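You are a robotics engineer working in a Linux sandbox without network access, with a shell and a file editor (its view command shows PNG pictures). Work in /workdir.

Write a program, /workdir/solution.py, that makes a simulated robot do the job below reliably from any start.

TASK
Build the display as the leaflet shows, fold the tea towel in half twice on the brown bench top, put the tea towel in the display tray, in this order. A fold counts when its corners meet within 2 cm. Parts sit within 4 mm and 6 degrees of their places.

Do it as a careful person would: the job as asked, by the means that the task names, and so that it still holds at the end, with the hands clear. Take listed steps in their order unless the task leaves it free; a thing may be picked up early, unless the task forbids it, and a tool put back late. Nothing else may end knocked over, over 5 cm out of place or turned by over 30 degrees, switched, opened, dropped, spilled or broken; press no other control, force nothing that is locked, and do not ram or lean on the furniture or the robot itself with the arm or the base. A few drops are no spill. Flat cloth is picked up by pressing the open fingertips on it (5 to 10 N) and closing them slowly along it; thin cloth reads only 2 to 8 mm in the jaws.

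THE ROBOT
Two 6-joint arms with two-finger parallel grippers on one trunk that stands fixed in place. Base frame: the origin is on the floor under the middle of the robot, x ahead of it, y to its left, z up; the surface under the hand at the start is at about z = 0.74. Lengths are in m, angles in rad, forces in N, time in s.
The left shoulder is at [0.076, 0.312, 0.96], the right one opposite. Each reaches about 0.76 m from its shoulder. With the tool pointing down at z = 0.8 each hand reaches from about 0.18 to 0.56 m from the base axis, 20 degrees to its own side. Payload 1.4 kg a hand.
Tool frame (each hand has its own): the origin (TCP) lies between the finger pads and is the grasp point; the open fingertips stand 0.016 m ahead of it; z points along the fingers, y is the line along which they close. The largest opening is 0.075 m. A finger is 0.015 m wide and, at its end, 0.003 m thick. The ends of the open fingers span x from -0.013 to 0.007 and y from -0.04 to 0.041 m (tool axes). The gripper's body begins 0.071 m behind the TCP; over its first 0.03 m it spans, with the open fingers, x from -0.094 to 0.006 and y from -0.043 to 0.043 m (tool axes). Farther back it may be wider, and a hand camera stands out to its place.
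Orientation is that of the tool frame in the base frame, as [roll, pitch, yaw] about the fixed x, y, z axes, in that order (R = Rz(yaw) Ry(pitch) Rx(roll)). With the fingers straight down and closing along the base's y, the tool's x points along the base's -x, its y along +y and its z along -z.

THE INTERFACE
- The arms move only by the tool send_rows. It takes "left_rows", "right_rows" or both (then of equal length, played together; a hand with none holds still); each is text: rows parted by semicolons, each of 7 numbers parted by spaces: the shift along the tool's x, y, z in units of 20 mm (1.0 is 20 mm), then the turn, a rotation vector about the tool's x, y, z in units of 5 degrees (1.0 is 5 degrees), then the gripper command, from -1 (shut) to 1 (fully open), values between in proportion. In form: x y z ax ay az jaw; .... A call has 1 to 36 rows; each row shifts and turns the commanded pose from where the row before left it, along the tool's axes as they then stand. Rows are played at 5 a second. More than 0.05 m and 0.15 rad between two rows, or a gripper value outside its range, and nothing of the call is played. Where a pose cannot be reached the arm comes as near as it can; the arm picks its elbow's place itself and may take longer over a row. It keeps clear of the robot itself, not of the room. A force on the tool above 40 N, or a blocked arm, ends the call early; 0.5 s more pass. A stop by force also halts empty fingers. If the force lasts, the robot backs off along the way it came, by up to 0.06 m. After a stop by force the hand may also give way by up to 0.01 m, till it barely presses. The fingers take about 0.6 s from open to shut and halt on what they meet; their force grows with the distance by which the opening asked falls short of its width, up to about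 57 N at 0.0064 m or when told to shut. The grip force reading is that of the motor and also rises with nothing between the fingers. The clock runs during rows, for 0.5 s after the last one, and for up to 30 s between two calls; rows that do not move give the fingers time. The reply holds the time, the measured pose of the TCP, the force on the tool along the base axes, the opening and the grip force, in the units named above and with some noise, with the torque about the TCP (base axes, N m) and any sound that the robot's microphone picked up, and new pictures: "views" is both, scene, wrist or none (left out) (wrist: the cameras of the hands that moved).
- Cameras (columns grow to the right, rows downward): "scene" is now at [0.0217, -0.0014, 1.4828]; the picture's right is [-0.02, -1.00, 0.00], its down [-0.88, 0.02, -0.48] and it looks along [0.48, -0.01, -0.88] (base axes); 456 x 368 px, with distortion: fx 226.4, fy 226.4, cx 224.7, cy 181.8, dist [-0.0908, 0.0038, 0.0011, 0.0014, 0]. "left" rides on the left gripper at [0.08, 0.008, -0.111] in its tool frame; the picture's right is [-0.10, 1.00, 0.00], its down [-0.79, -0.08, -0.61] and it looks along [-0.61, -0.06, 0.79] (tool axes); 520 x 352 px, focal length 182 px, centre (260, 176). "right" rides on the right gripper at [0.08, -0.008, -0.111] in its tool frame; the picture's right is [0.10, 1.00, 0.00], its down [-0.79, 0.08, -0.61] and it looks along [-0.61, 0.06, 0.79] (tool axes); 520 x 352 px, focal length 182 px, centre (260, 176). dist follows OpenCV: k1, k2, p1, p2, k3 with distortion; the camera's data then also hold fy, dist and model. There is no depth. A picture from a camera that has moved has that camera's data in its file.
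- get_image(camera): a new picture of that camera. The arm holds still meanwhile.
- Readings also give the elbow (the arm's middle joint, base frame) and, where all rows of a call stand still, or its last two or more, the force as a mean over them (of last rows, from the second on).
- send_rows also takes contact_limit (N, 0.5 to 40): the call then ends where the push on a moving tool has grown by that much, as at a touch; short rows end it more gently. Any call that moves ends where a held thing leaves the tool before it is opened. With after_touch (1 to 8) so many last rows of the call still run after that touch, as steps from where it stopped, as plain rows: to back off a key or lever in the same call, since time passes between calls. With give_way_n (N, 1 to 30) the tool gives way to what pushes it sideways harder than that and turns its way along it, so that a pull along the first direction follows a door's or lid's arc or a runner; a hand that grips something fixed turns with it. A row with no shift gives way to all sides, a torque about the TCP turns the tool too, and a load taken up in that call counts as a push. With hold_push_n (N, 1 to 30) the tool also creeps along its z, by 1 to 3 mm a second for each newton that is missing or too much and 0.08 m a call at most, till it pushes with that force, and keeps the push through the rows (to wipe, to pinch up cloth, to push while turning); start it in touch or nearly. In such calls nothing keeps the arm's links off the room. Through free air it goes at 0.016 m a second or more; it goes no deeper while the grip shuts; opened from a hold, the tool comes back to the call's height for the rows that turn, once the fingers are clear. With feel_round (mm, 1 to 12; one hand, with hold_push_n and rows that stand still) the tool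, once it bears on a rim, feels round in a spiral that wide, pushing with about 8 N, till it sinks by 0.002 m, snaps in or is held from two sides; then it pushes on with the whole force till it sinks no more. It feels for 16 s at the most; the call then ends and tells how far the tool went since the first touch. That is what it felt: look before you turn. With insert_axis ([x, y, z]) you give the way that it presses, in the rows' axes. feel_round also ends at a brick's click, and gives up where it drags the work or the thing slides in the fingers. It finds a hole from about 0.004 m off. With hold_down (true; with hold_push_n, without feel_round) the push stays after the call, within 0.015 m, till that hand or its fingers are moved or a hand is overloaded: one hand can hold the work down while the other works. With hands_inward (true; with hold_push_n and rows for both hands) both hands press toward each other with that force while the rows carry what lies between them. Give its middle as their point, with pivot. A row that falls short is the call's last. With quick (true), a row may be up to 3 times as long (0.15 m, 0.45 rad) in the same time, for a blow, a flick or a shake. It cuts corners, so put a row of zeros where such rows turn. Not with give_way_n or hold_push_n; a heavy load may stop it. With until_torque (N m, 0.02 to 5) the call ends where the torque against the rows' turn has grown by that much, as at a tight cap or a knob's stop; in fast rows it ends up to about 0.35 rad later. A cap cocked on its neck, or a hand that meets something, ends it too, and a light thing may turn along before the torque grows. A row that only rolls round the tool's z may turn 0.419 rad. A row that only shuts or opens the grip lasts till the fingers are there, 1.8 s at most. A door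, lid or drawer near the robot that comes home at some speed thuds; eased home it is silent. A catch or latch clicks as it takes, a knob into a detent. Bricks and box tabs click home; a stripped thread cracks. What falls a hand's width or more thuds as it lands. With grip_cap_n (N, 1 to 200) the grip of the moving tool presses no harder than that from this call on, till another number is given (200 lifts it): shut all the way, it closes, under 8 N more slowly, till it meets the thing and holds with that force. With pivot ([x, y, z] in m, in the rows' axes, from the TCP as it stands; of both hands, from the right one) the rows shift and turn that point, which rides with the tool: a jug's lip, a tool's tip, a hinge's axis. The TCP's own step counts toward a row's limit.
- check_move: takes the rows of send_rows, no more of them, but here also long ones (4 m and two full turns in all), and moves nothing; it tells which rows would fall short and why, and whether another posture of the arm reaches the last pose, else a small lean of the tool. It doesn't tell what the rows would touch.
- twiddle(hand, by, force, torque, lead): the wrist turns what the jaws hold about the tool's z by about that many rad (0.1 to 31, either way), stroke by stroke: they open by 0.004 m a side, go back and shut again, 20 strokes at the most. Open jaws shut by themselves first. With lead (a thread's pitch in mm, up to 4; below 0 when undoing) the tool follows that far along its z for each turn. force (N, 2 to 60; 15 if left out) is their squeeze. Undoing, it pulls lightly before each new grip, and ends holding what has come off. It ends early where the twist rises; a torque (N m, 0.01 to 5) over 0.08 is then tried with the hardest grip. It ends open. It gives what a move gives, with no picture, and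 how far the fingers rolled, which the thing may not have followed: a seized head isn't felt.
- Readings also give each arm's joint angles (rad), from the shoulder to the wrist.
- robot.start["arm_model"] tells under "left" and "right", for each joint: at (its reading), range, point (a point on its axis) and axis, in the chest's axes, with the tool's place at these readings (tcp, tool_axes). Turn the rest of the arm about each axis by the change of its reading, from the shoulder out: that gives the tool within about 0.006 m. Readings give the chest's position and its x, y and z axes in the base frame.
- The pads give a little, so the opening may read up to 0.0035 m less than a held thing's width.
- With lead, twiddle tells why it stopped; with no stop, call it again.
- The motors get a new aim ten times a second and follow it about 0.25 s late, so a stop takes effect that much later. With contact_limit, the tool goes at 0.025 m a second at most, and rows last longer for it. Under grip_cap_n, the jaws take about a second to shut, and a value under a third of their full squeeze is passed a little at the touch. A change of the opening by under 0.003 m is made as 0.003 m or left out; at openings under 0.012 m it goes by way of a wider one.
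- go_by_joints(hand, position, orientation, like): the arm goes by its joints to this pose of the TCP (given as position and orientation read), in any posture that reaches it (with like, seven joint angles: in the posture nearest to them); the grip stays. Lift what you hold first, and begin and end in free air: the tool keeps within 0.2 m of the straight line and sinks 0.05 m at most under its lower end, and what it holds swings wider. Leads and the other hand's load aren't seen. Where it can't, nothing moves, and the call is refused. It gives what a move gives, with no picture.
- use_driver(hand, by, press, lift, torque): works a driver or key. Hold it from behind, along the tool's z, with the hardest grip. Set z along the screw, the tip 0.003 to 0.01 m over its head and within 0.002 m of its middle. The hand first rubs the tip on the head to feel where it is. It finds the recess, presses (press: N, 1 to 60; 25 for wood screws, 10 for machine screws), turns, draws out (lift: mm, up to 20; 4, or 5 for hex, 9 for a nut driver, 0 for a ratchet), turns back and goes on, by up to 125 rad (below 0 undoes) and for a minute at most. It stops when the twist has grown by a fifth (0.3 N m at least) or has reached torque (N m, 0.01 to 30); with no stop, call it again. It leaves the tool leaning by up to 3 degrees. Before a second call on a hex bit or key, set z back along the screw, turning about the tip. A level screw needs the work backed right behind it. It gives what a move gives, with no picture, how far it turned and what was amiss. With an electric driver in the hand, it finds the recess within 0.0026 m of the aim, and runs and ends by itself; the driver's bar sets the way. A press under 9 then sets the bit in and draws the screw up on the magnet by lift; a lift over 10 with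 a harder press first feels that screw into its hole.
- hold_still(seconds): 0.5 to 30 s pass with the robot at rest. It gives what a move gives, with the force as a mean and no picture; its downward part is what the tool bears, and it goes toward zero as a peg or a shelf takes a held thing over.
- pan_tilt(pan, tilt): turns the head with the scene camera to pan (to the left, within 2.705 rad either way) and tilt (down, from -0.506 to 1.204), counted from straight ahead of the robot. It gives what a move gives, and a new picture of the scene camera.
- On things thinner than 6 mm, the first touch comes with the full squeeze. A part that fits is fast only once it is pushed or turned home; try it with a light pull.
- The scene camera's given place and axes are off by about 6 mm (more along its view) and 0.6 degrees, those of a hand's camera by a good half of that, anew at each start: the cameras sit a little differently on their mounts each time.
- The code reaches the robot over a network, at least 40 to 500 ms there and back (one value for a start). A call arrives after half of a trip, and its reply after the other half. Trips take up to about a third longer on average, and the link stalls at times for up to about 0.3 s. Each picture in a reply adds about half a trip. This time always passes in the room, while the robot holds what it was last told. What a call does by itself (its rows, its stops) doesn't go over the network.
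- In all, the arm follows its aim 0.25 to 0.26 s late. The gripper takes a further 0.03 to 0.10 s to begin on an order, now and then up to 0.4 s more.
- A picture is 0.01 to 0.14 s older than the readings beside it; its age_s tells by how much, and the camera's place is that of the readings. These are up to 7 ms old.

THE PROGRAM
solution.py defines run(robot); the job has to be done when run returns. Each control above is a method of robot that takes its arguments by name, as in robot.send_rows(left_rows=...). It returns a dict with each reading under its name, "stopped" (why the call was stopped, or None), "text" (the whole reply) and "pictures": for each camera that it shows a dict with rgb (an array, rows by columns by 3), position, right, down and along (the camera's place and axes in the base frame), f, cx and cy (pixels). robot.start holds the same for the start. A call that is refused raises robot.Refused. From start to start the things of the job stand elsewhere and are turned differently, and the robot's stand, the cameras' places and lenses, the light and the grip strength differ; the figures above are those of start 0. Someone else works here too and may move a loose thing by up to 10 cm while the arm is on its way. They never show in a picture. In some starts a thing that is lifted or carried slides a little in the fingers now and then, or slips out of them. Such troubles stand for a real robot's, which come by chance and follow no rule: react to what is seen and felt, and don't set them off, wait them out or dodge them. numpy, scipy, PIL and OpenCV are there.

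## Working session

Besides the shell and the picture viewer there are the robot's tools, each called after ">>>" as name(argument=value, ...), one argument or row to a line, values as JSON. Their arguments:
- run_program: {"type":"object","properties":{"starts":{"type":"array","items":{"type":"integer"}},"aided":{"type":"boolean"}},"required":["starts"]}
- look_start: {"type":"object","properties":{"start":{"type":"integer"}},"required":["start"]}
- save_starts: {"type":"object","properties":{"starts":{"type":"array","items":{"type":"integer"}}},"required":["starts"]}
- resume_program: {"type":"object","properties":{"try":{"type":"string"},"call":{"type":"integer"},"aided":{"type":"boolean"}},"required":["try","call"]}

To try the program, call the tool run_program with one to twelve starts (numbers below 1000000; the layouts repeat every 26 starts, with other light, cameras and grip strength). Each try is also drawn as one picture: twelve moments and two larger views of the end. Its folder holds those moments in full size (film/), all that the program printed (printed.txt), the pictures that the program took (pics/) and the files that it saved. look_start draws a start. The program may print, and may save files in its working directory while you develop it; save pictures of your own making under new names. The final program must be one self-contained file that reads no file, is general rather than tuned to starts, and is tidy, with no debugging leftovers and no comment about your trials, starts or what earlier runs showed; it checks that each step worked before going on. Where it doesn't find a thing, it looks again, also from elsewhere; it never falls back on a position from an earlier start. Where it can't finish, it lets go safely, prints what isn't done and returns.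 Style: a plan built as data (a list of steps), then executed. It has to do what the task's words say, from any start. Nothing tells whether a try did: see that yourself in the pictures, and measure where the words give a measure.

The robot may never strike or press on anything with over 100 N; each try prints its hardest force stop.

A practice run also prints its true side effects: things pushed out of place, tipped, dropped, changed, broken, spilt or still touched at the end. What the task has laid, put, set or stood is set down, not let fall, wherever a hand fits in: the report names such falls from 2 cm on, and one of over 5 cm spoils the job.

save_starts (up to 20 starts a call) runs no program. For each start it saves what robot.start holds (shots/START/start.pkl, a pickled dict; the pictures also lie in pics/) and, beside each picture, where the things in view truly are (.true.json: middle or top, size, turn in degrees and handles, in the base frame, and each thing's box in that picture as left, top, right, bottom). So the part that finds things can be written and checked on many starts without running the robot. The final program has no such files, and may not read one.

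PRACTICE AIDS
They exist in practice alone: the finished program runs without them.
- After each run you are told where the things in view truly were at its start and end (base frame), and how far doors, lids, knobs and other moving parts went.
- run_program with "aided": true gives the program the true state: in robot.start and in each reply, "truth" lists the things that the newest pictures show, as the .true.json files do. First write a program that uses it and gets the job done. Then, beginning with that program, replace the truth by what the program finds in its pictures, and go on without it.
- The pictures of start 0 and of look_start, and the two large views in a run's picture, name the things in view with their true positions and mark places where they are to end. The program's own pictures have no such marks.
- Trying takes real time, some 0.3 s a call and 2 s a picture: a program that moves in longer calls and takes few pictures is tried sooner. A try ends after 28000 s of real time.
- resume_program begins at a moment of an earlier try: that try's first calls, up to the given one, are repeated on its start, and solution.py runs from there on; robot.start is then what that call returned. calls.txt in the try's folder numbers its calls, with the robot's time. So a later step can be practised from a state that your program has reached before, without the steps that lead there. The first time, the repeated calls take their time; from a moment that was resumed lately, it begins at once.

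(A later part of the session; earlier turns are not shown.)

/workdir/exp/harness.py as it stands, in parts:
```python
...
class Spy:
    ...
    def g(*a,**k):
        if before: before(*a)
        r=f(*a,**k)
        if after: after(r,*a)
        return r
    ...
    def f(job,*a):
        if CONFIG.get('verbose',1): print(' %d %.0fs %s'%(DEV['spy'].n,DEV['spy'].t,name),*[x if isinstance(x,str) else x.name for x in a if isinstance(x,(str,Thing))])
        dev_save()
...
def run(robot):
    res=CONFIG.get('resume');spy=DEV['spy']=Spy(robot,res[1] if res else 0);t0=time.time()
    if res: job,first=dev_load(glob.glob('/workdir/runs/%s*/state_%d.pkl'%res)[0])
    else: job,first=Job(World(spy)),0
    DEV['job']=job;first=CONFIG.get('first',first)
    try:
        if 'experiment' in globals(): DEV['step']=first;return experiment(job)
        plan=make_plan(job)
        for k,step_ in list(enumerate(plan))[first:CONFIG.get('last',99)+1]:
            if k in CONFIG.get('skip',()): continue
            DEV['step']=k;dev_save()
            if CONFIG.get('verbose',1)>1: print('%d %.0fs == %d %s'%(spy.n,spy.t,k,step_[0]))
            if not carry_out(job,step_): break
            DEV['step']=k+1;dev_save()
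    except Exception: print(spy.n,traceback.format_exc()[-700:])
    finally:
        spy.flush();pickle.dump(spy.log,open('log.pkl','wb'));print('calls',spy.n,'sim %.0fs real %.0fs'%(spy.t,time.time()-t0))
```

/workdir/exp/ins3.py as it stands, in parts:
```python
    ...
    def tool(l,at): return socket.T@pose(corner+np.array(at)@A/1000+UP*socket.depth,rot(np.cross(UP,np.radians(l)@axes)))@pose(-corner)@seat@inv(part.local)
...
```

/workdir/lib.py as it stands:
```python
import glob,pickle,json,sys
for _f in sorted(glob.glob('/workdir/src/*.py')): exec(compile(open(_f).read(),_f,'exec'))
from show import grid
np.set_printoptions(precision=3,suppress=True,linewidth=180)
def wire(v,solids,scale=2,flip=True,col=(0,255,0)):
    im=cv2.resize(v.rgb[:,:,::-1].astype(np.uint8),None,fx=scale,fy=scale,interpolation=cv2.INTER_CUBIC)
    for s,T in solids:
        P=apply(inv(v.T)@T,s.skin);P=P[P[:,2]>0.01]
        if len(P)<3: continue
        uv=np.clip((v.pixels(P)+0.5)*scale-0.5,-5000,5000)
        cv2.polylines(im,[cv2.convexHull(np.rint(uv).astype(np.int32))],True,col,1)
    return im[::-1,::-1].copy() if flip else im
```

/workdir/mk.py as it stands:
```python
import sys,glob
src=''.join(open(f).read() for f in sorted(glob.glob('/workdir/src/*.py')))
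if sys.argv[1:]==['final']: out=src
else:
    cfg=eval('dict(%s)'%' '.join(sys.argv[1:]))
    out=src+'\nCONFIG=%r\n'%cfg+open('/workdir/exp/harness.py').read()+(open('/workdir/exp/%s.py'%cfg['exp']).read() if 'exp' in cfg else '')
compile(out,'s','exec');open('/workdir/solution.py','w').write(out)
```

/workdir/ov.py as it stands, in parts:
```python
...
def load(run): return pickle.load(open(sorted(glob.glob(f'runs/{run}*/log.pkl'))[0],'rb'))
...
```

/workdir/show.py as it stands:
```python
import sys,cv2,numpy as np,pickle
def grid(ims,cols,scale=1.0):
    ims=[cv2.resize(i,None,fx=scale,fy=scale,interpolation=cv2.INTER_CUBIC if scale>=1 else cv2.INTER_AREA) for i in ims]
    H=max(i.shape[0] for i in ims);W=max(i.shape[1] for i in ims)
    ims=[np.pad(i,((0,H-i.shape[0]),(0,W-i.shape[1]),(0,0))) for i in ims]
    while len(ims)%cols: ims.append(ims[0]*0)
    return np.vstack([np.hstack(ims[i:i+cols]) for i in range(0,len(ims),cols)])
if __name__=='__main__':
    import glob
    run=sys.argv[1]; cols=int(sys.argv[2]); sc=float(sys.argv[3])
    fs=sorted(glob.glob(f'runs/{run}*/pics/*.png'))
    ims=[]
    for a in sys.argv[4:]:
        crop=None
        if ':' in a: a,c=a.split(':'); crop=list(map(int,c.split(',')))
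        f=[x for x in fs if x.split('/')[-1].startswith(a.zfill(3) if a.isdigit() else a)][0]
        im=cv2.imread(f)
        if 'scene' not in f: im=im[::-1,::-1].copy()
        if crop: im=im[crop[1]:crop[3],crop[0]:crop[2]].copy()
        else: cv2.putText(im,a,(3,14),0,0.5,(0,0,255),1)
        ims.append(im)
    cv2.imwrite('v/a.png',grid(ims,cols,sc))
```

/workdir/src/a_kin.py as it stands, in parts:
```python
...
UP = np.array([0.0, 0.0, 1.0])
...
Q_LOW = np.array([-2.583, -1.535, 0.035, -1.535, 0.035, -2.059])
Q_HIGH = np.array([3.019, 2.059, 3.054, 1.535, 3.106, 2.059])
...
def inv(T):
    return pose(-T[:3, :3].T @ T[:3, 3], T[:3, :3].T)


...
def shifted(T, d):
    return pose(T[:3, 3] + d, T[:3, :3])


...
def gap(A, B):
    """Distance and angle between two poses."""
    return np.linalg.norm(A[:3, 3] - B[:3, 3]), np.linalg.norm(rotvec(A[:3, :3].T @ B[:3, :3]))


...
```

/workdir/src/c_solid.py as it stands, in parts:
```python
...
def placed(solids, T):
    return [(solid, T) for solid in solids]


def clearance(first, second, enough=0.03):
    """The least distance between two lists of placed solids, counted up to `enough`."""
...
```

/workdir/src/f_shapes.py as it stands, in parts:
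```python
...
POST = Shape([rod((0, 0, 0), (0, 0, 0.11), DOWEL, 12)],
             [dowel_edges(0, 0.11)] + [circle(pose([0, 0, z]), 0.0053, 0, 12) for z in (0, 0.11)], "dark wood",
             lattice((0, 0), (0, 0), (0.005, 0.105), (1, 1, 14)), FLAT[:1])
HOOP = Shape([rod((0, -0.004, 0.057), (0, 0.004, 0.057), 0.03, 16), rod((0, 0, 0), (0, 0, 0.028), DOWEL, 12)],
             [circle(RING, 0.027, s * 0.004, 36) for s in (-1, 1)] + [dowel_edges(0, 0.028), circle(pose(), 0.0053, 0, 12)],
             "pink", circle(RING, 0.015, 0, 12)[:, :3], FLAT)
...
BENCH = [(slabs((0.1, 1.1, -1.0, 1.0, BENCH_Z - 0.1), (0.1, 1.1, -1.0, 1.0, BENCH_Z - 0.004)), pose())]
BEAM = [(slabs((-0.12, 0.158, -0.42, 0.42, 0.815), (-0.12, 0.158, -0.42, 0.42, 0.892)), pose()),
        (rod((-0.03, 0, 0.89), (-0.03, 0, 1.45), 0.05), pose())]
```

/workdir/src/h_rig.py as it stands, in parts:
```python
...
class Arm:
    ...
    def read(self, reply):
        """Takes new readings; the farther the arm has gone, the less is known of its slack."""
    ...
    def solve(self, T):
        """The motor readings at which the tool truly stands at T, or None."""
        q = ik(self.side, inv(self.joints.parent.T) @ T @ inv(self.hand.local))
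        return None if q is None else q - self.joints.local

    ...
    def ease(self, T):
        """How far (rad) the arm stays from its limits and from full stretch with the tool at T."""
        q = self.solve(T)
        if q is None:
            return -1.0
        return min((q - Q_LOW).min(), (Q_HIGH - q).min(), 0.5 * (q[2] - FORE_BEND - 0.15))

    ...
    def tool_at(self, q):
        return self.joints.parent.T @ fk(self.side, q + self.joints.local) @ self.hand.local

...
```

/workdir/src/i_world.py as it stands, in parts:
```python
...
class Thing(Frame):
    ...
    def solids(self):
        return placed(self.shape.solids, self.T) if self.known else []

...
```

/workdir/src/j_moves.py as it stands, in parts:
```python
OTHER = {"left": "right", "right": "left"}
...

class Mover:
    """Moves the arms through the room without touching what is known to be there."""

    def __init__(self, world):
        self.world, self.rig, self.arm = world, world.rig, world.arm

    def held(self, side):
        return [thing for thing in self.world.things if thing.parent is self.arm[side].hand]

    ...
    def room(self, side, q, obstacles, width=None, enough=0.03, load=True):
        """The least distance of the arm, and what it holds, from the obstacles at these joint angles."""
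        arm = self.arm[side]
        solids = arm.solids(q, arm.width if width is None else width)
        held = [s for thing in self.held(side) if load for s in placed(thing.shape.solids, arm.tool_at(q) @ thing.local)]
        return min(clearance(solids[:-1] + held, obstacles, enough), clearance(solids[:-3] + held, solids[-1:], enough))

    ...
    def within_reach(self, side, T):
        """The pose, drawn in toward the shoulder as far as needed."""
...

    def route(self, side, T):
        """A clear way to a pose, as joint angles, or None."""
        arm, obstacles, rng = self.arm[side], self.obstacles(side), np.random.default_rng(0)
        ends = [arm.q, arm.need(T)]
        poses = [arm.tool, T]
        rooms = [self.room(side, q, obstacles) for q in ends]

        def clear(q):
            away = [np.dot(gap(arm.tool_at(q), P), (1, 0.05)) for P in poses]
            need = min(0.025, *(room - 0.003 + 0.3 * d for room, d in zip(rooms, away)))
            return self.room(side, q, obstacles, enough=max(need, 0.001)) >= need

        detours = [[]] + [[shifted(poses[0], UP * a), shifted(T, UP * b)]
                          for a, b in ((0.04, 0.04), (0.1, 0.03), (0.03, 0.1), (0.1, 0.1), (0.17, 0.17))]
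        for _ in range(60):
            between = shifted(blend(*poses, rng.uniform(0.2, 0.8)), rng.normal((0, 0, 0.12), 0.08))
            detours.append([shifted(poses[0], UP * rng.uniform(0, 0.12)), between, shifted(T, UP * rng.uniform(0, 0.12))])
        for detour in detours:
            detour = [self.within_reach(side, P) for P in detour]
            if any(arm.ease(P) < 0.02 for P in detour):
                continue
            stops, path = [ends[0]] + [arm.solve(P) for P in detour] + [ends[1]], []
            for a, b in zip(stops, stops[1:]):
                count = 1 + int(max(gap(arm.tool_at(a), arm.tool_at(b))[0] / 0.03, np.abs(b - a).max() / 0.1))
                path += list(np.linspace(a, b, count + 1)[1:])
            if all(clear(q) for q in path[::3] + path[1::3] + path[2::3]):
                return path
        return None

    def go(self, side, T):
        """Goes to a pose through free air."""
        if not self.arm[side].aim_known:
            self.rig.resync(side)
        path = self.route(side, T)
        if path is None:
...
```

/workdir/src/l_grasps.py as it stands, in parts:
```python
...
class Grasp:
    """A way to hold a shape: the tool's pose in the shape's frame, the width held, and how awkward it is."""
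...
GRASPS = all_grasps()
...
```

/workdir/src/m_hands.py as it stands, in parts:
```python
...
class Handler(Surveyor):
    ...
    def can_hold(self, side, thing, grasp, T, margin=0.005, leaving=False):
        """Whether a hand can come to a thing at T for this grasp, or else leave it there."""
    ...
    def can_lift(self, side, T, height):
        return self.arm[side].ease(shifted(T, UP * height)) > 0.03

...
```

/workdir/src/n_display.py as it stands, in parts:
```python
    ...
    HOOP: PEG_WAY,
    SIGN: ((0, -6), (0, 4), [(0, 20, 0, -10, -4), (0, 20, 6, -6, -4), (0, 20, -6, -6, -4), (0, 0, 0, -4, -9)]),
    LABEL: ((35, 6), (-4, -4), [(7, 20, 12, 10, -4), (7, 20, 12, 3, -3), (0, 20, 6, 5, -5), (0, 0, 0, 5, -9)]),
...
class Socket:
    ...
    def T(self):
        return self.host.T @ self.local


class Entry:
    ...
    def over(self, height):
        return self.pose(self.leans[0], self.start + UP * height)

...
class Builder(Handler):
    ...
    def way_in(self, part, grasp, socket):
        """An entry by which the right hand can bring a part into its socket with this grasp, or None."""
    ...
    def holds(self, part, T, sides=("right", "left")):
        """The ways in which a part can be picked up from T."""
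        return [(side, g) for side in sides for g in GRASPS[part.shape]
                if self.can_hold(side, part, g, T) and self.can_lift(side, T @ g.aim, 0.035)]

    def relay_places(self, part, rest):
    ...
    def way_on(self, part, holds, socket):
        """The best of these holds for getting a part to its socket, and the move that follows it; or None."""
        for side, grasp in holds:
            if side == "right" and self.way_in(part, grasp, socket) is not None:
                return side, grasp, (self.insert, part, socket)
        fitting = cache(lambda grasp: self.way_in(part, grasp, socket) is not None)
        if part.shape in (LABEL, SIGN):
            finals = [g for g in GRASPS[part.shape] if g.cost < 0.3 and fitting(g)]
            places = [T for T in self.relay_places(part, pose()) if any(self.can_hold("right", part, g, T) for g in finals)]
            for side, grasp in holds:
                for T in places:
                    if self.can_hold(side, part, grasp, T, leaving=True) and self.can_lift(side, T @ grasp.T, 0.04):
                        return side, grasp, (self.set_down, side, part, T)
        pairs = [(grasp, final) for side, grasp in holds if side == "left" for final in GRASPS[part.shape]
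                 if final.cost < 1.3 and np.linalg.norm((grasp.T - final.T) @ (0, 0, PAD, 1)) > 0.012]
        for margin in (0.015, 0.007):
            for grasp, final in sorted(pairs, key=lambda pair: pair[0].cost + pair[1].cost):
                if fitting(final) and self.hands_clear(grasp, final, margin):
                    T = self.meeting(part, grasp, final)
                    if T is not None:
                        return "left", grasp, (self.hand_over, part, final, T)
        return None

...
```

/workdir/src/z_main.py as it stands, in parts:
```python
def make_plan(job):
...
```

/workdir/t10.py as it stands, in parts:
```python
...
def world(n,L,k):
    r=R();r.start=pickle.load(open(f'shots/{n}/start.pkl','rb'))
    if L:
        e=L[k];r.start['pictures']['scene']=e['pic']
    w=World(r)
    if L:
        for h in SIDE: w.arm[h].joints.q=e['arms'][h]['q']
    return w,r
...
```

>>> run_program(
  starts=[0,3,9,12],
  aided=true,
)

```text
start 0: the program ran to its end; ended at 241 s after 126 calls; force stops 0; side effects: td post0 is still touched; picture: runs/022_start0/film.png
truly, at the start (base frame, m): display tray middle [0.516, -0.34, 0.754], turned -53.0 degrees; sign post middle [0.56, 0.523, 0.799], turned 166.0 degrees; sign post middle [0.549, 0.48, 0.799], turned 166.0 degrees; dark green sign middle [0.363, 0.565, 0.765], turned 139.0 degrees; cream label block middle [0.317, 0.4, 0.763], turned -12.0 degrees; little woven hoop middle [0.534, 0.417, 0.788], turned -104.0 degrees; tea towel middle [0.445, 0.11, 0.741], its own corners [[0.279, -0.123, 0.741], [0.596, -0.127, 0.745], [0.604, 0.335, 0.741], [0.287, 0.338, 0.741]], 100% lying open; brown bench top top [0.63, 0.1, 0.74], turned -90.0 degrees; display tray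 top [0.506, -0.348, 0.745], turned -53.0 degrees; post block middle [0.546, 0.465, 0.751], turned -104.0 degrees
truly, at the end (base frame, m): display tray middle [0.359, -0.331, 0.754], turned -2.0 degrees; sign post middle [0.376, -0.002, 0.873], turned 120.0 degrees; sign post middle [0.549, 0.479, 0.799], turned 166.0 degrees; dark green sign middle [0.363, 0.565, 0.765], turned 139.0 degrees; cream label block middle [0.364, -0.181, 0.777], turned -1.0 degrees; little woven hoop middle [0.533, 0.415, 0.788], turned -104.0 degrees; tea towel middle [0.444, 0.11, 0.741], its own corners [[0.279, -0.123, 0.741], [0.596, -0.127, 0.745], [0.604, 0.335, 0.741], [0.287, 0.338, 0.741]], 100% lying open; brown bench top top [0.63, 0.1, 0.74], turned -90.0 degrees; display tray top [0.359, -0.343, 0.745], turned -2.0 degrees; post block middle [0.545, 0.464, 0.751], turned -104.0 degrees
 27 57s drag_tray
 45 84s pick left label
 55 101s set_down left label
 66 122s pick right label
 77 146s insert label
   91 True -3,-6,-2.4 -0,0,-5.0 0,-0,-5.1 1,-1,-5.1 -1,0,-13.8 -1,-0,-14.4
 96 177s pick left first post
 108 201s hand_over first post
 125 235s insert first post
126 job,step_): break
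           ~~~~~~~~~^^^^^^^^^^^
  File "solution.py", line 1700, in carry_out
    action(*arguments)
    ~~~~~~^^^^^^^^^^^^
  File "solution.py", line 1617, in fit
    way[2][0](*way[2][1:])
    ~~~~~~~~~^^^^^^^^^^^^^
  File "solution.py", line 1742, in g
    r=f(*a,**k)
  File "solution.py", line 1644, in insert
    self.carry_to("right", part, entry.over(20))
    ~~~~~~~~~~~~~^^^^^^^^^^^^^^^^^^^^^^^^^^^^^^^
  File "solution.py", line 1394, in carry_to
    self.go(side, T @ inv(thing.local))
    ~~~~~~~^^^^^^^^^^^^^^^^^^^^^^^^^^^^
  File "solution.py", line 1130, in go
    raise Trouble(f"no clear way for the {side} arm")
<run_path>.Trouble: no clear way for the right arm

calls 126 sim 241s real 343s

start 3: the program ran to its end; ended at 312 s after 175 calls; force stops 0; side effects: td post1 is still touched; picture: runs/022_start3/film.png
truly, at the start (base frame, m): display tray middle [0.502, -0.433, 0.754], turned 29.0 degrees; sign post middle [0.595, 0.437, 0.799], turned -177.0 degrees; sign post middle [0.598, 0.393, 0.799], turned -177.0 degrees; dark green sign middle [0.327, 0.401, 0.765], turned -114.0 degrees; cream label block middle [0.436, 0.314, 0.763], turned -56.0 degrees; little woven hoop middle [0.602, 0.328, 0.788], turned -87.0 degrees; tea towel middle [0.375, 0.009, 0.741], its own corners [[0.199, -0.216, 0.741], [0.515, -0.234, 0.745], [0.544, 0.226, 0.741], [0.227, 0.244, 0.741]], 100% lying open; brown bench top top [0.58, 0.0, 0.74], turned -90.0 degrees; display tray top [0.508, -0.443, 0.745], turned 29.0 degrees; post block middle [0.599, 0.378, 0.751], turned -87.0 degrees; display leaflet middle [0.688, 0.004, 0.873], turned -96.0 degrees
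truly, at the end (base frame, m): display tray middle [0.368, -0.457, 0.754], turned 0.0 degrees; sign post middle [0.429, -0.307, 0.801], turned 90.0 degrees; sign post middle [0.376, -0.001, 0.87], turned 118.0 degrees; dark green sign middle [0.327, 0.401, 0.765], turned -114.0 degrees; cream label block middle [0.369, -0.308, 0.777], turned 0.0 degrees; little woven hoop middle [0.602, 0.328, 0.788], turned -86.0 degrees; tea towel middle [0.374, 0.005, 0.741], its own corners [[0.199, -0.216, 0.741], [0.515, -0.234, 0.745], [0.54, 0.222, 0.741], [0.227, 0.236, 0.741]], 100% lying open; brown bench top top [0.58, 0.0, 0.74], turned -90.0 degrees; display leaflet middle [0.688, 0.004, 0.873], turned -96.0 degrees
 27 53s drag_tray
 41 75s pick left label
 51 91s set_down left label
 61 106s pick right label
 76 133s insert label
   91 True -3,-3,-3.1 1,-0,-4.2 0,-1,-4.2 3,-1,-3.1 2,1,-9.0 1,1,-14.4 1,0,-14.7
 96 166s pick left first post
 108 187s hand_over first post
 127 223s insert first post
   143 True 1,-4,-4.3 2,2,-3.9 5,5,-5.6 5,6,-4.7 4,6,-6.7 4,8,-17.5 4,9,-21.8 4,9,-22.1
 148 255s pick left second post
 156 273s hand_over second post
 175 312s insert second post
175 job,step_): break
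           ~~~~~~~~~^^^^^^^^^^^
  File "solution.py", line 1700, in carry_out
    action(*arguments)
    ~~~~~~^^^^^^^^^^^^
  File "solution.py", line 1617, in fit
    way[2][0](*way[2][1:])
    ~~~~~~~~~^^^^^^^^^^^^^
  File "solution.py", line 1742, in g
    r=f(*a,**k)
  File "solution.py", line 1644, in insert
    self.carry_to("right", part, entry.over(20))
    ~~~~~~~~~~~~~^^^^^^^^^^^^^^^^^^^^^^^^^^^^^^^
  File "solution.py", line 1394, in carry_to
    self.go(side, T @ inv(thing.local))
    ~~~~~~~^^^^^^^^^^^^^^^^^^^^^^^^^^^^
  File "solution.py", line 1130, in go
    raise Trouble(f"no clear way for the {side} arm")
<run_path>.Trouble: no clear way for the right arm

calls 175 sim 312s real 374s

start 9: the program ran to its end; ended at 247 s after 125 calls; force stops 0; side effects: td post0 is still touched; picture: runs/022_start9/film.png
truly, at the start (base frame, m): display tray middle [0.337, -0.321, 0.754], turned -95.0 degrees; sign post middle [0.419, 0.512, 0.799], turned -150.0 degrees; sign post middle [0.441, 0.473, 0.799], turned -150.0 degrees; dark green sign middle [0.247, 0.535, 0.765], turned 173.0 degrees; cream label block middle [0.482, 0.305, 0.763], turned 180.0 degrees; little woven hoop middle [0.473, 0.416, 0.788], turned -60.0 degrees; tea towel middle [0.345, 0.06, 0.741], its own corners [[0.179, -0.173, 0.741], [0.496, -0.177, 0.745], [0.504, 0.285, 0.741], [0.187, 0.288, 0.741]], 100% lying open; brown bench top top [0.53, 0.05, 0.74], turned -90.0 degrees; display tray top [0.325, -0.32, 0.745], turned -95.0 degrees; post block middle [0.448, 0.46, 0.751], turned -60.0 degrees
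truly, at the end (base frame, m): display tray middle [0.357, -0.388, 0.754], turned -1.0 degrees; sign post middle [0.374, 0.005, 0.873], turned 120.0 degrees; sign post middle [0.441, 0.473, 0.799], turned -150.0 degrees; dark green sign middle [0.247, 0.535, 0.765], turned 173.0 degrees; cream label block middle [0.359, -0.237, 0.777], turned 179.0 degrees; little woven hoop middle [0.473, 0.416, 0.788], turned -60.0 degrees; tea towel middle [0.345, 0.06, 0.741], its own corners [[0.179, -0.173, 0.741], [0.496, -0.177, 0.745], [0.504, 0.285, 0.741], [0.187, 0.288, 0.741]], 100% lying open; brown bench top top [0.53, 0.05, 0.74], turned -90.0 degrees; display tray top [0.356, -0.4, 0.745], turned -1.0 degrees; post block middle [0.448, 0.46, 0.751], turned -60.0 degrees; display leaflet middle [0.789, 0.053, 0.873], turned -89.0 degrees
 25 57s drag_tray
 41 85s pick left label
 52 104s set_down left label
 62 118s pick right label
 75 146s insert label
   89 True -3,-6,-0.3 1,-1,-0.6 1,-1,-0.7 2,-1,-2.7 2,0,-11.8 2,-0,-13.2
 94 180s pick left first post
 106 204s hand_over first post
 124 241s insert first post
125 job,step_): break
           ~~~~~~~~~^^^^^^^^^^^
  File "solution.py", line 1700, in carry_out
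    action(*arguments)
    ~~~~~~^^^^^^^^^^^^
  File "solution.py", line 1617, in fit
    way[2][0](*way[2][1:])
    ~~~~~~~~~^^^^^^^^^^^^^
  File "solution.py", line 1742, in g
    r=f(*a,**k)
  File "solution.py", line 1644, in insert
    self.carry_to("right", part, entry.over(20))
    ~~~~~~~~~~~~~^^^^^^^^^^^^^^^^^^^^^^^^^^^^^^^
  File "solution.py", line 1394, in carry_to
    self.go(side, T @ inv(thing.local))
    ~~~~~~~^^^^^^^^^^^^^^^^^^^^^^^^^^^^
  File "solution.py", line 1130, in go
    raise Trouble(f"no clear way for the {side} arm")
<run_path>.Trouble: no clear way for the right arm

calls 125 sim 247s real 316s

start 12: the program ran to its end; ended at 118 s after 55 calls; force stops 0; side effects: td label is still touched; picture: runs/022_start12/film.png
truly, at the start (base frame, m): display tray middle [0.426, -0.482, 0.754], turned 85.0 degrees; sign post middle [0.509, 0.353, 0.799], turned 156.0 degrees; sign post middle [0.49, 0.312, 0.799], turned 156.0 degrees; dark green sign middle [0.321, 0.248, 0.765], turned -9.0 degrees; cream label block middle [0.272, 0.389, 0.763], turned 69.0 degrees; little woven hoop middle [0.464, 0.252, 0.788], turned -114.0 degrees; tea towel middle [0.395, -0.04, 0.741], its own corners [[0.229, -0.273, 0.741], [0.546, -0.277, 0.745], [0.554, 0.185, 0.741], [0.237, 0.188, 0.741]], 100% lying open; brown bench top top [0.58, -0.05, 0.74], turned -90.0 degrees; display tray top [0.438, -0.483, 0.745], turned 85.0 degrees; post block middle [0.484, 0.298, 0.751], turned -114.0 degrees
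truly, at the end (base frame, m): display tray middle [0.369, -0.473, 0.754], turned 2.0 degrees; sign post middle [0.509, 0.353, 0.799], turned 156.0 degrees; sign post middle [0.49, 0.312, 0.799], turned 156.0 degrees; dark green sign middle [0.321, 0.248, 0.765], turned -9.0 degrees; cream label block middle [0.27, 0.385, 0.779], turned 72.0 degrees; little woven hoop middle [0.464, 0.252, 0.788], turned -114.0 degrees; tea towel middle [0.395, -0.04, 0.741], its own corners [[0.229, -0.273, 0.741], [0.546, -0.277, 0.745], [0.554, 0.185, 0.741], [0.237, 0.188, 0.741]], 100% lying open; brown bench top top [0.58, -0.05, 0.74], turned -90.0 degrees; display tray top [0.369, -0.485, 0.745], turned 2.0 degrees; post block middle [0.484, 0.298, 0.751], turned -114.0 degrees
 25 58s drag_tray
 41 86s pick right label
 55 118s set_down right label
55 break
           ~~~~~~~~~^^^^^^^^^^^
  File "solution.py", line 1700, in carry_out
    action(*arguments)
    ~~~~~~^^^^^^^^^^^^
  File "solution.py", line 1617, in fit
    way[2][0](*way[2][1:])
    ~~~~~~~~~^^^^^^^^^^^^^
  File "solution.py", line 1742, in g
    r=f(*a,**k)
  File "solution.py", line 1400, in set_down
    self.carry_to(side, thing, shifted(T, UP * 0.03))
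    ~~~~~~~~~~~~~^^^^^^^^^^^^^^^^^^^^^^^^^^^^^^^^^^^^
  File "solution.py", line 1394, in carry_to
    self.go(side, T @ inv(thing.local))
    ~~~~~~~^^^^^^^^^^^^^^^^^^^^^^^^^^^^
  File "solution.py", line 1130, in go
    raise Trouble(f"no clear way for the {side} arm")
<run_path>.Trouble: no clear way for the right arm

calls 55 sim 118s real 138s
```

```bash
cd /workdir && cat >> lib.py <<'E'
def load_state(run,n):
    names={k:v for k,v in globals().items() if isinstance(v,(type,Shape))};names['spy']=None
    class U(pickle.Unpickler):
        def persistent_load(s,k): return names[k]
    return U(open(glob.glob(f'/workdir/runs/{run}*/state_{n}.pkl')[0],'rb')).load()
def who(job,side,q,ignore=()):
    arm=job.arm[side];o=job.arm[OTHER[side]];mine=arm.solids(q,arm.width);held=[s for t in job.held(side) for s in placed(t.shape.solids,arm.tool_at(q)@t.local)]
    groups={t.name:t.solids for t in job.world.things if t not in job.held(side) and t not in ignore};groups.update(bench=BENCH,beam=BEAM,other=o.solids(o.q,o.width))
    out={k:round(clearance(mine[:-1]+held,g),4) for k,g in groups.items()};out['self']=round(clearance(mine[:-3]+held,mine[-1:]),4)
    return {k:float(v) for k,v in out.items() if v<0.03}
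E
cat > t24.py <<'E'
from lib import *
for run,n in (('022_start0',125),('022_start3',175),('022_start9',124)):
    job,k=load_state(run,n);_,_,part,socket=make_plan(job)[k];arm=job.arm['right']
    e=job.way_in(part,Grasp(inv(part.local),arm.width),socket);T=e.over(20)@inv(part.local)
    print(run,who(job,'right',arm.q),who(job,'right',arm.solve(T)),arm.q,arm.solve(T),np.linalg.norm((job.arm['left'].tool-socket.T)[:2,3]))
job,k=load_state('022_start12',55);arm=job.arm['right'];print(who(job,'right',arm.q),arm.q,arm.ease(arm.tool),arm.tool[:3,3],job.world.label.T[:3,3])
E
python3 t24.py; cat t18.py | head -40
```

```text
022_start0 {} {'tray': 0.0201, 'label': 0.0167} [0.504 0.651 1.478 0.996 1.151 1.503] [ 0.582  0.694  1.553  1.049  2.024 -1.176] 0.2706730292587098
022_start3 {} {'tray': 0.0201, 'label': 0.018} [0.411 0.637 1.736 0.639 0.776 1.471] [ 0.382  0.409  2.127  0.937  2.055 -0.78 ] 0.3606700529042747
022_start9 {} {'tray': 0.0201, 'label': 0.0183} [0.526 0.606 1.558 0.884 1.131 1.564] [ 0.459  0.645  1.657  0.998  2.02  -1.018] 0.33260215240054886
{'sign': 0.0102, 'bench': 0.0265, 'beam': 0.0283} [1.279 1.274 0.823 0.017 1.582 0.02 ] 0.21648896131898088 [0.255 0.368 0.799] [0.26  0.4   0.764]
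from lib import *
class R: pass
def truth_world(n):
    r=R();r.start=pickle.load(open(f'shots/{n}/start.pkl','rb'));w=World(r);job=Job(w)
    tr={t['name']:t for t in json.load(open(f'shots/{n}/pics/000_scene.true.json'))['things'] if 'centre' in t}
    P=lambda k:pose([*tr[k]['centre'][:2],BENCH_Z],rz(np.radians(tr[k]['yaw'])))
    for th,k in ((w.tray,'display tray'),(w.block,'post block'),(w.sign,'dark green sign'),(w.label,'cream label block'),(w.leaflet,'display leaflet')):
        if k in tr: th.put(None,P(k),STANDING,STANDING)
    for th,x in zip([w.hoop,*w.posts],BLOCK_PLACES): th.put(w.block,w.block.T@pose([x,0,0.004]),SEATED,SEATED)
    w.towel=np.array(tr['tea towel']['corners'])[:,:2]
    for s in SIDE: w.arm[s].joints.q=ik(s,pose([0.36,-0.56*SIDE[s],1.1],tool_axes(-0.35*SIDE[s],1.3)))
    return w,job
def desc(g): return '%.1f/w%.0f/t%.0f'%(g.cost,g.width*1000,np.degrees(np.arccos(-g.T[2,2])))
if __name__=='__main__':
  for n in map(int,sys.argv[1:]):
    w,job=truth_world(n);w.tray.put(None,job.building_place(),STANDING,STANDING);s='%d '%n
    for name,f,*a in make_plan(job):
        if not name.startswith('fit'): continue
        part,sock=a;t0=time.time();way=job.way_on(part,job.holds(part,part.T),sock)
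        s+='| %s '%part.name[:3]+('NONE' if way is None else desc(way[1])+(' '+desc(way[2][2]) if way[2][0]==job.hand_over else ' '+way[2][0].__name__[:3]))+' %.0fs'%(time.time()-t0)
        part.put(sock.host,sock.T,SEATED,SEATED)
    print(s,flush=True)
```

```bash
cd /workdir && python3 - <<'E'
s=open('src/j_moves.py').read()
a=s.index('    def route(');b=s.index('    def go(')
s=s[:a]+'''    def route(self, side, T):
        """A clear way to a pose, as joint angles, or None."""
        arm, obstacles = self.arm[side], self.obstacles(side)
        ends, poses = [arm.q, arm.need(T)], [arm.tool, T]
        rooms = [self.room(side, q, obstacles) for q in ends]

        def steps(a, b):
            count = 1 + int(max(gap(arm.tool_at(a), arm.tool_at(b))[0] / 0.025, np.abs(b - a).max() / 0.1))
            return list(np.linspace(a, b, count + 1)[1:])

        def clear(q):
            away = [np.dot(gap(arm.tool_at(q), P), (1, 0.05)) for P in poses]
            need = min(margin, *(room - 0.003 + 12 * margin * d for room, d in zip(rooms, away)))
            return self.room(side, q, obstacles, enough=max(need, 0.001)) >= need

        def passable(a, b):
            path = steps(a, b)
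            return all(clear(q) for q in path[3::4] + path[1::4] + path[::2])

        for margin in (0.025, 0.012):
            stops = None
            for lifts in ((), (0.04, 0.04), (0.1, 0.03), (0.03, 0.1), (0.1, 0.1), (0.17, 0.17)):
                detour = [self.within_reach(side, shifted(P, UP * lift)) for P, lift in zip(poses, lifts)]
                if all(arm.ease(P) > 0.02 for P in detour):
                    way = [ends[0], *map(arm.solve, detour), ends[1]]
                    if all(map(passable, way, way[1:])):
                        stops = way
                        break
            stops = stops or grow_trees(*ends, passable)
            if stops:
                return [q for a, b in zip(stops, stops[1:]) for q in steps(a, b)]
        return None

'''+s[b:]
s=s.replace('''class Mover:''','''def grow_trees(start, goal, passable):
    """Joint angles that lead from start to goal, found by growing a tree from each end; or None."""
    rng, trees = np.random.default_rng(0), [[[start]], [[goal]]]
    low = np.maximum(np.minimum(start, goal) - 0.8, Q_LOW + (0.05, 0.05, 0.45, 0.05, 0.05, 0.05))
    high = np.minimum(np.maximum(start, goal) + 0.8, Q_HIGH - 0.05)

    def nearest(tree, q):
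        return min(tree, key=lambda branch: np.linalg.norm((branch[-1] - q) * (3, 3, 2, 1, 1, 0.7)))

    for k in range(500):
        aim = rng.uniform(low, high)
        branch = nearest(trees[k % 2], aim)
        q = branch[-1] + (aim - branch[-1]) * rng.uniform(0.05, 0.5)
        if passable(branch[-1], q):
            trees[k % 2].append(branch + [q])
            other = nearest(trees[1 - k % 2], q)
            if passable(q, other[-1]):
                way, stops = (branch + [q] + other[::-1])[::1 - 2 * (k % 2)], [start]
                while len(way) > 1:
                    way = way[next((j for j in range(len(way) - 1, 1, -1) if passable(way[0], way[j])), 1):]
                    stops.append(way[0])
                return stops
    return None


class Mover:''')
open('src/j_moves.py','w').write(s)
E
cat > t24.py <<'E'
from lib import *
for run,n in (('022_start0',125),('022_start3',175),('022_start9',124)):
    job,k=load_state(run,n);_,_,part,socket=make_plan(job)[k];arm=job.arm['right']
    e=job.way_in(part,Grasp(inv(part.local),arm.width),socket);T=e.over(20)@inv(part.local)
    t0=time.time();p=job.route('right',T);print(p and len(p),time.time()-t0)
    if p: print([round(arm.tool_at(q)[2,3],2) for q in p[::4]])
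    print([who(job,'right',q) for q in np.linspace(arm.q,arm.solve(T),5)])
    print([(round(arm.ease(shifted(P,UP*l)),2)) for P in (arm.tool,T) for l in (0,0.04,0.1,0.17)])
E
python3 t24.py | sed 's/np.float64//g'
```

```text
28 0.44849228858947754
[(0.89), (0.91), (0.94), (0.99), (0.97), (0.92), (0.88)]
[{}, {}, {}, {'tray': 0.0205, 'label': 0.0134}, {'tray': 0.0201, 'label': 0.0167}]
[(0.54), (0.4), (0.17), (-0.16), (0.49), (0.36), (0.14), (-0.14)]
29 0.3943819999694824
[(0.87), (0.85), (0.84), (0.85), (0.88), (0.92), (0.93), (0.85)]
[{}, {}, {'bench': 0.0198}, {'bench': 0.0251}, {'tray': 0.0201, 'label': 0.018}]
[(0.59), (0.59), (0.56), (0.29), (0.6), (0.44), (0.21), (-0.07)]
27 0.4370076656341553
[(0.89), (0.91), (0.93), (0.98), (0.95), (0.91), (0.87)]
[{}, {}, {}, {'label': 0.0253}, {'tray': 0.0201, 'label': 0.0183}]
[(0.49), (0.49), (0.29), (-0.02), (0.54), (0.4), (0.19), (-0.08)]
```

```bash
cd /workdir && python3 - <<'E'
def sub(f,a,b):
    s=open(f).read();assert s.count(a)==1,(f,a,s.count(a));open(f,'w').write(s.replace(a,b))
sub('src/n_display.py',"SIGN: ((0, -6), (0, 4),","SIGN: ((0, 6), (0, 4),")
sub('src/n_display.py','''        return [(side, g) for side in sides for g in GRASPS[part.shape]
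                if self.can_hold(side, part, g, T) and self.can_lift(side, T @ g.aim, 0.035)]
''','''        holds = [(side, g) for side in sides for g in GRASPS[part.shape]
                 if self.can_lift(side, T @ g.aim, 0.035) and self.can_hold(side, part, g, T)]
        return sorted(holds, key=lambda hold: hold[1].cost - 2 * min(0.25, self.arm[hold[0]].ease(T @ hold[1].aim)))
''')
sub('src/n_display.py','''        for side, grasp in holds:
            if side == "right" and self.way_in(part, grasp, socket) is not None:
                return side, grasp, (self.insert, part, socket)
        fitting = cache(lambda grasp: self.way_in(part, grasp, socket) is not None)
''','''        fitting = cache(lambda grasp: self.way_in(part, grasp, socket) is not None)
        for side, grasp in holds:
            if side == "right" and (grasp.cost < 0.3 or part.shape in (POST, HOOP)) and fitting(grasp):
                return side, grasp, (self.insert, part, socket)
''')
sub('exp/harness.py',"except Exception: print(spy.n,traceback.format_exc()[-700:])","except Exception as e: print(spy.n,repr(e),'<',' < '.join('%s:%d'%(f.name,f.lineno) for f in traceback.extract_tb(e.__traceback__)[::-1][:6]))")
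E
python3 mk.py "last=9"
```

```text
(no output)
```

>>> run_program(
  starts=[0,3,9],
  aided=true,
)

```text
start 0: the program ran to its end; ended at 312 s after 151 calls; force stops 0; side effects: none; picture: runs/023_start0/film.png
truly, at the start (base frame, m): display tray middle [0.516, -0.34, 0.754], turned -53.0 degrees; sign post middle [0.56, 0.523, 0.799], turned 166.0 degrees; sign post middle [0.549, 0.48, 0.799], turned 166.0 degrees; dark green sign middle [0.363, 0.565, 0.765], turned 139.0 degrees; cream label block middle [0.317, 0.4, 0.763], turned -12.0 degrees; little woven hoop middle [0.534, 0.417, 0.788], turned -104.0 degrees; tea towel middle [0.445, 0.11, 0.741], its own corners [[0.279, -0.123, 0.741], [0.596, -0.127, 0.745], [0.604, 0.335, 0.741], [0.287, 0.338, 0.741]], 100% lying open; brown bench top top [0.63, 0.1, 0.74], turned -90.0 degrees; display tray top [0.506, -0.348, 0.745], turned -53.0 degrees; post block middle [0.546, 0.465, 0.751], turned -104.0 degrees
truly, at the end (base frame, m): display tray middle [0.36, -0.331, 0.754], turned -2.0 degrees; sign post middle [0.56, 0.523, 0.799], turned 166.0 degrees; sign post middle [0.549, 0.48, 0.799], turned 166.0 degrees; cream label block middle [0.365, -0.181, 0.777], turned -1.0 degrees; little woven hoop middle [0.534, 0.417, 0.788], turned -104.0 degrees; tea towel middle [0.445, 0.11, 0.741], its own corners [[0.279, -0.123, 0.741], [0.596, -0.127, 0.745], [0.604, 0.335, 0.741], [0.287, 0.338, 0.741]], 100% lying open; brown bench top top [0.63, 0.1, 0.74], turned -90.0 degrees; display tray top [0.36, -0.343, 0.745], turned -2.0 degrees
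 27 55s drag_tray
 42 78s pick left label
 52 94s set_down left label
 63 116s pick right label
 76 143s insert label
   90 False -4,-4,-2.1 0,-0,-2.7 1,-0,-2.2 -1,-0,-1.9 -3,0,-0.6 -3,0,-0.2
 91 173s insert label
   104 False -3,-4,-2.0 1,-0,-3.1 1,-0,-3.3 -0,0,-1.6 -1,1,-0.1 -1,0,-0.0
 105 208s insert label
   118 False -3,-4,-2.5 1,-1,-2.9 0,-1,-3.3 -1,-1,-1.5 -2,0,0.5 -2,0,0.2
 119 241s insert label
   132 False -3,-4,-2.4 1,-0,-3.1 1,-0,-3.3 -1,0,-1.6 -3,1,0.1 -3,1,0.4
 133 275s insert label
   148 True -4,-5,-2.2 1,-1,-2.8 1,-1,-3.3 1,-1,-3.9 2,2,-11.4 1,1,-13.3
151 Trouble('the label does not get to its place') < fit:1650 < carry_out:1730 < run:1814
calls 151 sim 312s real 407s

start 3: the program ran to its end; ended at 669 s after 337 calls; force stops 0; side effects: td hoop is still touched; picture: runs/023_start3/film.png
truly, at the start (base frame, m): display tray middle [0.502, -0.433, 0.754], turned 29.0 degrees; sign post middle [0.595, 0.437, 0.799], turned -177.0 degrees; sign post middle [0.598, 0.393, 0.799], turned -177.0 degrees; dark green sign middle [0.327, 0.401, 0.765], turned -114.0 degrees; cream label block middle [0.436, 0.314, 0.763], turned -56.0 degrees; little woven hoop middle [0.602, 0.328, 0.788], turned -87.0 degrees; tea towel middle [0.375, 0.009, 0.741], its own corners [[0.199, -0.216, 0.741], [0.515, -0.234, 0.745], [0.544, 0.226, 0.741], [0.227, 0.244, 0.741]], 100% lying open; brown bench top top [0.58, 0.0, 0.74], turned -90.0 degrees; display tray top [0.508, -0.443, 0.745], turned 29.0 degrees; post block middle [0.599, 0.378, 0.751], turned -87.0 degrees; display leaflet middle [0.688, 0.004, 0.873], turned -96.0 degrees
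truly, at the end (base frame, m): display tray middle [0.361, -0.467, 0.754], turned -4.0 degrees; sign post middle [0.431, -0.319, 0.801], turned -105.0 degrees; sign post middle [0.311, -0.312, 0.801], turned 98.0 degrees; dark green sign middle [0.372, -0.312, 0.861], turned 176.0 degrees; cream label block middle [0.37, -0.317, 0.777], turned -4.0 degrees; little woven hoop middle [0.6, 0.327, 0.826], turned -64.0 degrees; tea towel middle [0.375, 0.009, 0.741], its own corners [[0.199, -0.216, 0.741], [0.515, -0.234, 0.745], [0.544, 0.226, 0.741], [0.227, 0.244, 0.741]], 100% lying open; brown bench top top [0.58, 0.0, 0.74], turned -90.0 degrees; display tray top [0.361, -0.479, 0.745], turned -4.0 degrees; post block middle [0.597, 0.378, 0.751], turned -86.0 degrees; display leaflet middle [0.688, 0.004, 0.873], turned -96.0 degrees
 27 54s drag_tray
 45 79s pick left label
 56 96s set_down left label
 65 110s pick right label
 81 140s insert label
   94 True -4,-5,0.0 -0,-0,-1.9 0,-0,-2.2 2,-1,-1.6 0,0,-8.5 -0,0,-13.2 -0,0,-13.6
 99 173s pick left first post
 110 193s hand_over first post
 127 227s insert first post
   140 False -2,-3,-3.9 -1,5,-2.9 4,12,-5.4 4,12,-4.5 4,12,-6.0 5,14,-7.1 5,14,-8.3
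 141 254s insert first post
   158 False -0,-4,-2.2 2,6,-0.9 7,11,-4.3 7,11,-4.1 8,11,-5.4 7,14,-6.8 7,14,-8.0
 159 295s insert first post
   177 False -0,-3,-1.4 -1,4,-1.7 -0,4,-1.9 -4,4,-1.1 -4,5,0.2 -4,7,1.2 -4,7,0.9
 178 341s insert first post
   196 False 1,-4,-1.3 1,8,-1.0 4,14,-3.1 4,14,-2.2 3,14,-3.6 3,15,-3.5 2,15,-4.2
 197 388s insert first post
   214 True -0,-2,-1.1 -1,5,-2.0 -0,5,-2.1 -4,8,-1.9 -4,8,-2.3 -3,9,-13.2 -3,8,-20.0 -3,8,-20.5
 219 435s pick left second post
 229 456s hand_over second post
 246 493s insert second post
   263 True -1,-3,-5.7 1,1,-5.5 2,4,-6.6 3,4,-6.2 3,6,-7.1 4,7,-19.5 5,8,-21.7 4,8,-22.0
 268 531s pick left sign
 282 555s set_down left sign
 292 570s pick right sign
 304 597s insert sign
   319 True -1,3,-4.1 -2,-6,-4.7 0,-7,-6.4 -2,-7,-4.5 -2,-6,-11.4 -2,-4,-19.4 -4,-4,-20.4
 324 632s pick left hoop
337 Trouble('no way to get the hoop to its place') < fit:1645 < carry_out:1730 < run:1814
calls 337 sim 669s real 847s

start 9: the program ran to its end; ended at 123 s after 67 calls; force stops 0; side effects: none; picture: runs/023_start9/film.png
truly, at the start (base frame, m): display tray middle [0.337, -0.321, 0.754], turned -95.0 degrees; sign post middle [0.419, 0.512, 0.799], turned -150.0 degrees; sign post middle [0.441, 0.473, 0.799], turned -150.0 degrees; dark green sign middle [0.247, 0.535, 0.765], turned 173.0 degrees; cream label block middle [0.482, 0.305, 0.763], turned 180.0 degrees; little woven hoop middle [0.473, 0.416, 0.788], turned -60.0 degrees; tea towel middle [0.345, 0.06, 0.741], its own corners [[0.179, -0.173, 0.741], [0.496, -0.177, 0.745], [0.504, 0.285, 0.741], [0.187, 0.288, 0.741]], 100% lying open; brown bench top top [0.53, 0.05, 0.74], turned -90.0 degrees; display tray top [0.325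, -0.32, 0.745], turned -95.0 degrees; post block middle [0.448, 0.46, 0.751], turned -60.0 degrees
truly, at the end (base frame, m): display tray middle [0.356, -0.376, 0.754], turned -177.0 degrees; sign post middle [0.419, 0.512, 0.799], turned -150.0 degrees; sign post middle [0.441, 0.473, 0.799], turned -150.0 degrees; dark green sign middle [0.247, 0.535, 0.765], turned 173.0 degrees; cream label block middle [0.337, 0.013, 0.764], turned 179.0 degrees; tea towel middle [0.345, 0.06, 0.741], its own corners [[0.179, -0.173, 0.741], [0.496, -0.177, 0.745], [0.504, 0.285, 0.741], [0.187, 0.288, 0.741]], 100% lying open; brown bench top top [0.53, 0.05, 0.74], turned -90.0 degrees; display tray top [0.355, -0.364, 0.745], turned -177.0 degrees
 25 55s drag_tray
 42 83s pick left label
 57 106s set_down left label
67 Trouble('the label is not where it was') < confirm:1271 < locate:1274 < fit:1639 < carry_out:1730 < run:1814
calls 67 sim 122s real 133s
```

```bash
cd /workdir && python3 ov.py 023_start3 125-218 | sed 's/ True//g;s/first post/P/g;s/; label[^;]*//' | cut -c1-170; echo; python3 ov.py 023_start0 78-150 | sed 's/ True//g' | cut -c1-170 | head -9;  python3 ov.py 023_start9 17-67 | sed 's/ True//g' | cut -c1-130
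```

```text
127 r P q0.83 s0.89 n36 u29 [-3  6  3] yaw -88 tilt 13/15
129 r P q0.65 s1.25 n38|q0.59 s1.21 n37 u2 [ 0 10  0] yaw -89 tilt 20/28
131 l tray q0.67 s1.18 n228|q0.58 s1.12 n231 u17 [-1  1  1] yaw 0 tilt 0/0; P False q0.42 s1.26 n31|q0.79 s1.33 n29 u20 [ 0 10  0] yaw -89 tilt 20/28
132 r tray q0.75 s1.12 n121 u4 [-1  2  1] yaw 0 tilt 0/0; P q0.60 s1.18 n38|q0.61 s1.15 n37 u1 [ 3  7 -1] yaw -89 tilt 20/28
145 r P q0.67 s1.17 n38|q0.70 s1.16 n37 u1 [1 7 1] yaw -90 tilt 20/28
148 l tray q0.69 s1.21 n233|q0.68 s1.21 n233 u7 [0 1 1] yaw 0 tilt 0/0; P q0.53 s1.29 n30|q0.79 s1.40 n29 u16 [0 5 4] yaw -90 tilt 22/28
149 r tray q0.71 s1.14 n126|q0.69 s1.14 n126 u17 [-3 -1  1] yaw 0 tilt 0/0; P q0.64 s1.16 n38|q0.69 s1.14 n37 u3 [1 4 3] yaw -89 tilt 21/28
164 r P q0.87 s1.23 n39 u3 [-6 -7  1] yaw -89 tilt 18/26
166 l tray q0.54 s0.83 n220|q0.54 s0.83 n224 u7 [4 6 1] yaw 1 tilt 0/0; P q0.76 s1.34 n38 u28 [ 0 -2  2] yaw -89 tilt 21/26
167 r tray q0.84 s1.06 n117 u34 [-1  2  1] yaw 0 tilt 0/0; P q0.90 s1.02 n40 u15 [-2  0  2] yaw -89 tilt 24/26
182 r P q0.84 s1.28 n38 u12 [0 7 3] yaw -88 tilt 16/23
185 l tray False q0.43 s0.85 n241|q0.44 s0.85 n242 u12 [-1  2  1] yaw 1 tilt 0/0; P q0.84 s1.44 n25 u2 [1 6 5] yaw -89 tilt 16/23
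186 r tray q0.70 s1.08 n113|q0.74 s1.08 n113 u33 [0 2 1] yaw -0 tilt 0/0; P q0.83 s1.31 n39 u6 [1 8 4] yaw -90 tilt 15/23
202 r P q0.82 s1.21 n39 u0 [-4 -5  1] yaw 89 tilt 20/29
204 l tray q0.49 s0.86 n237|q0.51 s0.82 n245 u7 [ 4 11  1] yaw 2 tilt 0/0; P q0.59 s1.34 n37|q0.90 s1.44 n41 u18 [ 0 -1  3] yaw 89 tilt 23/29
205 r tray q0.87 s1.04 n117 u34 [0 2 1] yaw 1 tilt 0/0; P q0.88 s1.04 n40 u13 [-2  2  3] yaw 89 tilt 26/29
217 l tray q0.55 s0.82 n198|q0.57 s0.83 n205 u3 [-5  8  1] yaw -1 tilt 0/0; P q0.82 s1.49 n50 u1 [-4  3  1] yaw 87 tilt 1/0
218 s tray q0.90 s1.21 n121 u4 [-3  3  1] yaw -0 tilt 0/0

78 r label q1.00 s1.30 n49 u2 [ 1  3 -1] yaw -0 tilt 21/21
80 l tray q0.84 s1.26 n262 u5 [3 2 0] yaw 0 tilt 0/0; label q0.85 s1.30 n74 u2 [1 2 1] yaw -0 tilt 21/21
81 r tray q0.76 s1.00 n112 u1 [2 3 0] yaw 0 tilt 0/0; label q0.98 s1.25 n49 u1 [2 2 0] yaw -0 tilt 21/21
94 r label q0.98 s1.27 n50 u0 [1 3 0] yaw -0 tilt 21/22
96 l tray q0.61 s1.15 n261|q0.81 s1.22 n261 u10 [1 0 0] yaw -2 tilt 0/0; label q0.89 s1.39 n74 u4 [2 3 2] yaw -0 tilt 22/22
97 r tray q0.81 s1.06 n113 u13 [1 3 0] yaw -1 tilt 0/0; label q0.96 s1.24 n50 u0 [3 2 1] yaw -1 tilt 21/22
108 r label q1.00 s1.26 n50 u0 [1 2 0] yaw -1 tilt 21/22
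110 l tray q0.79 s1.27 n258 u4 [2 3 0] yaw 0 tilt 0/0; label q0.92 s1.42 n74 u1 [2 2 0] yaw -1 tilt 21/22
111 r tray q0.77 s1.03 n112 u2 [2 3 0] yaw 0 tilt 0/0; label q1.00 s1.21 n50 u0 [2 2 0] yaw -1 tilt 21/22
18 r tray q0.63 s1.19 n211|q0.64 s1.18 n211 u3 [ 2 -3  0] yaw -0 tilt 0/0
20 r tray q0.75 s1.08 n116|q0.76 s1.08 n116 u2 [ 1 -2  0] yaw -0 tilt 0/0
22 r tray q0.70 s1.13 n205|q0.72 s1.13 n191 u3 [ 2 -1  0] yaw -0 tilt 0/0
24 r tray q0.78 s1.24 n119 u2 [ 1 -1  0] yaw -0 tilt 0/0
25 s tray False q0.45 s1.19 n158|q0.44 s1.18 n159 u2 [ 1 -1  0] yaw -0 tilt 0/0
28 r tray q0.68 s1.16 n114|q0.71 s1.16 n114 u6 [ 2 -1  0] yaw -0 tilt 0/0
30 r tray q0.55 s1.10 n96|q0.69 s1.09 n97 u5 [ 2 -1  0] yaw -0 tilt 0/0
40 r tray q0.76 s1.21 n108 u1 [ 0 -4  0] yaw -0 tilt 0/0
41 s tray False q0.38 s1.17 n279|q0.43 s1.16 n278 u1 [ 0 -4  0] yaw -0 tilt 0/0
42 s label q0.83 s1.47 n84 u0 [ 3 -3  0] yaw 0 tilt 0/0
45 l label q0.98 s1.63 n88 u4 [ 3 -4  0] yaw 0 tilt 0/0
47 l label q0.92 s1.64 n87 u4 [ 3 -4  0] yaw 0 tilt 0/0
57 l label q0.92 s1.54 n48 u2 [ 5 -4  0] yaw -1 tilt 0/0
59 l label q0.89 s1.47 n47 u1 [ 3 -9  3] yaw -1 tilt 1/1
66 l label q0.91 s1.48 n87 u3 [ -2 -10   0] yaw 0 tilt 0/0
67 s label False q0.00 s0.00 n0|q0.00 s0.00 n0 u3 [ -2 -10   0] yaw 0 tilt 0/0
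```

```bash
cd /workdir && python3 ov.py 023_start3 3 2.5 127:170,110,350,270 129:170,110,350,270 131:170,130,350,290 166:170,130,350,290 167:170,110,350,270 204:170,130,350,290
```

```text
(no output)
```

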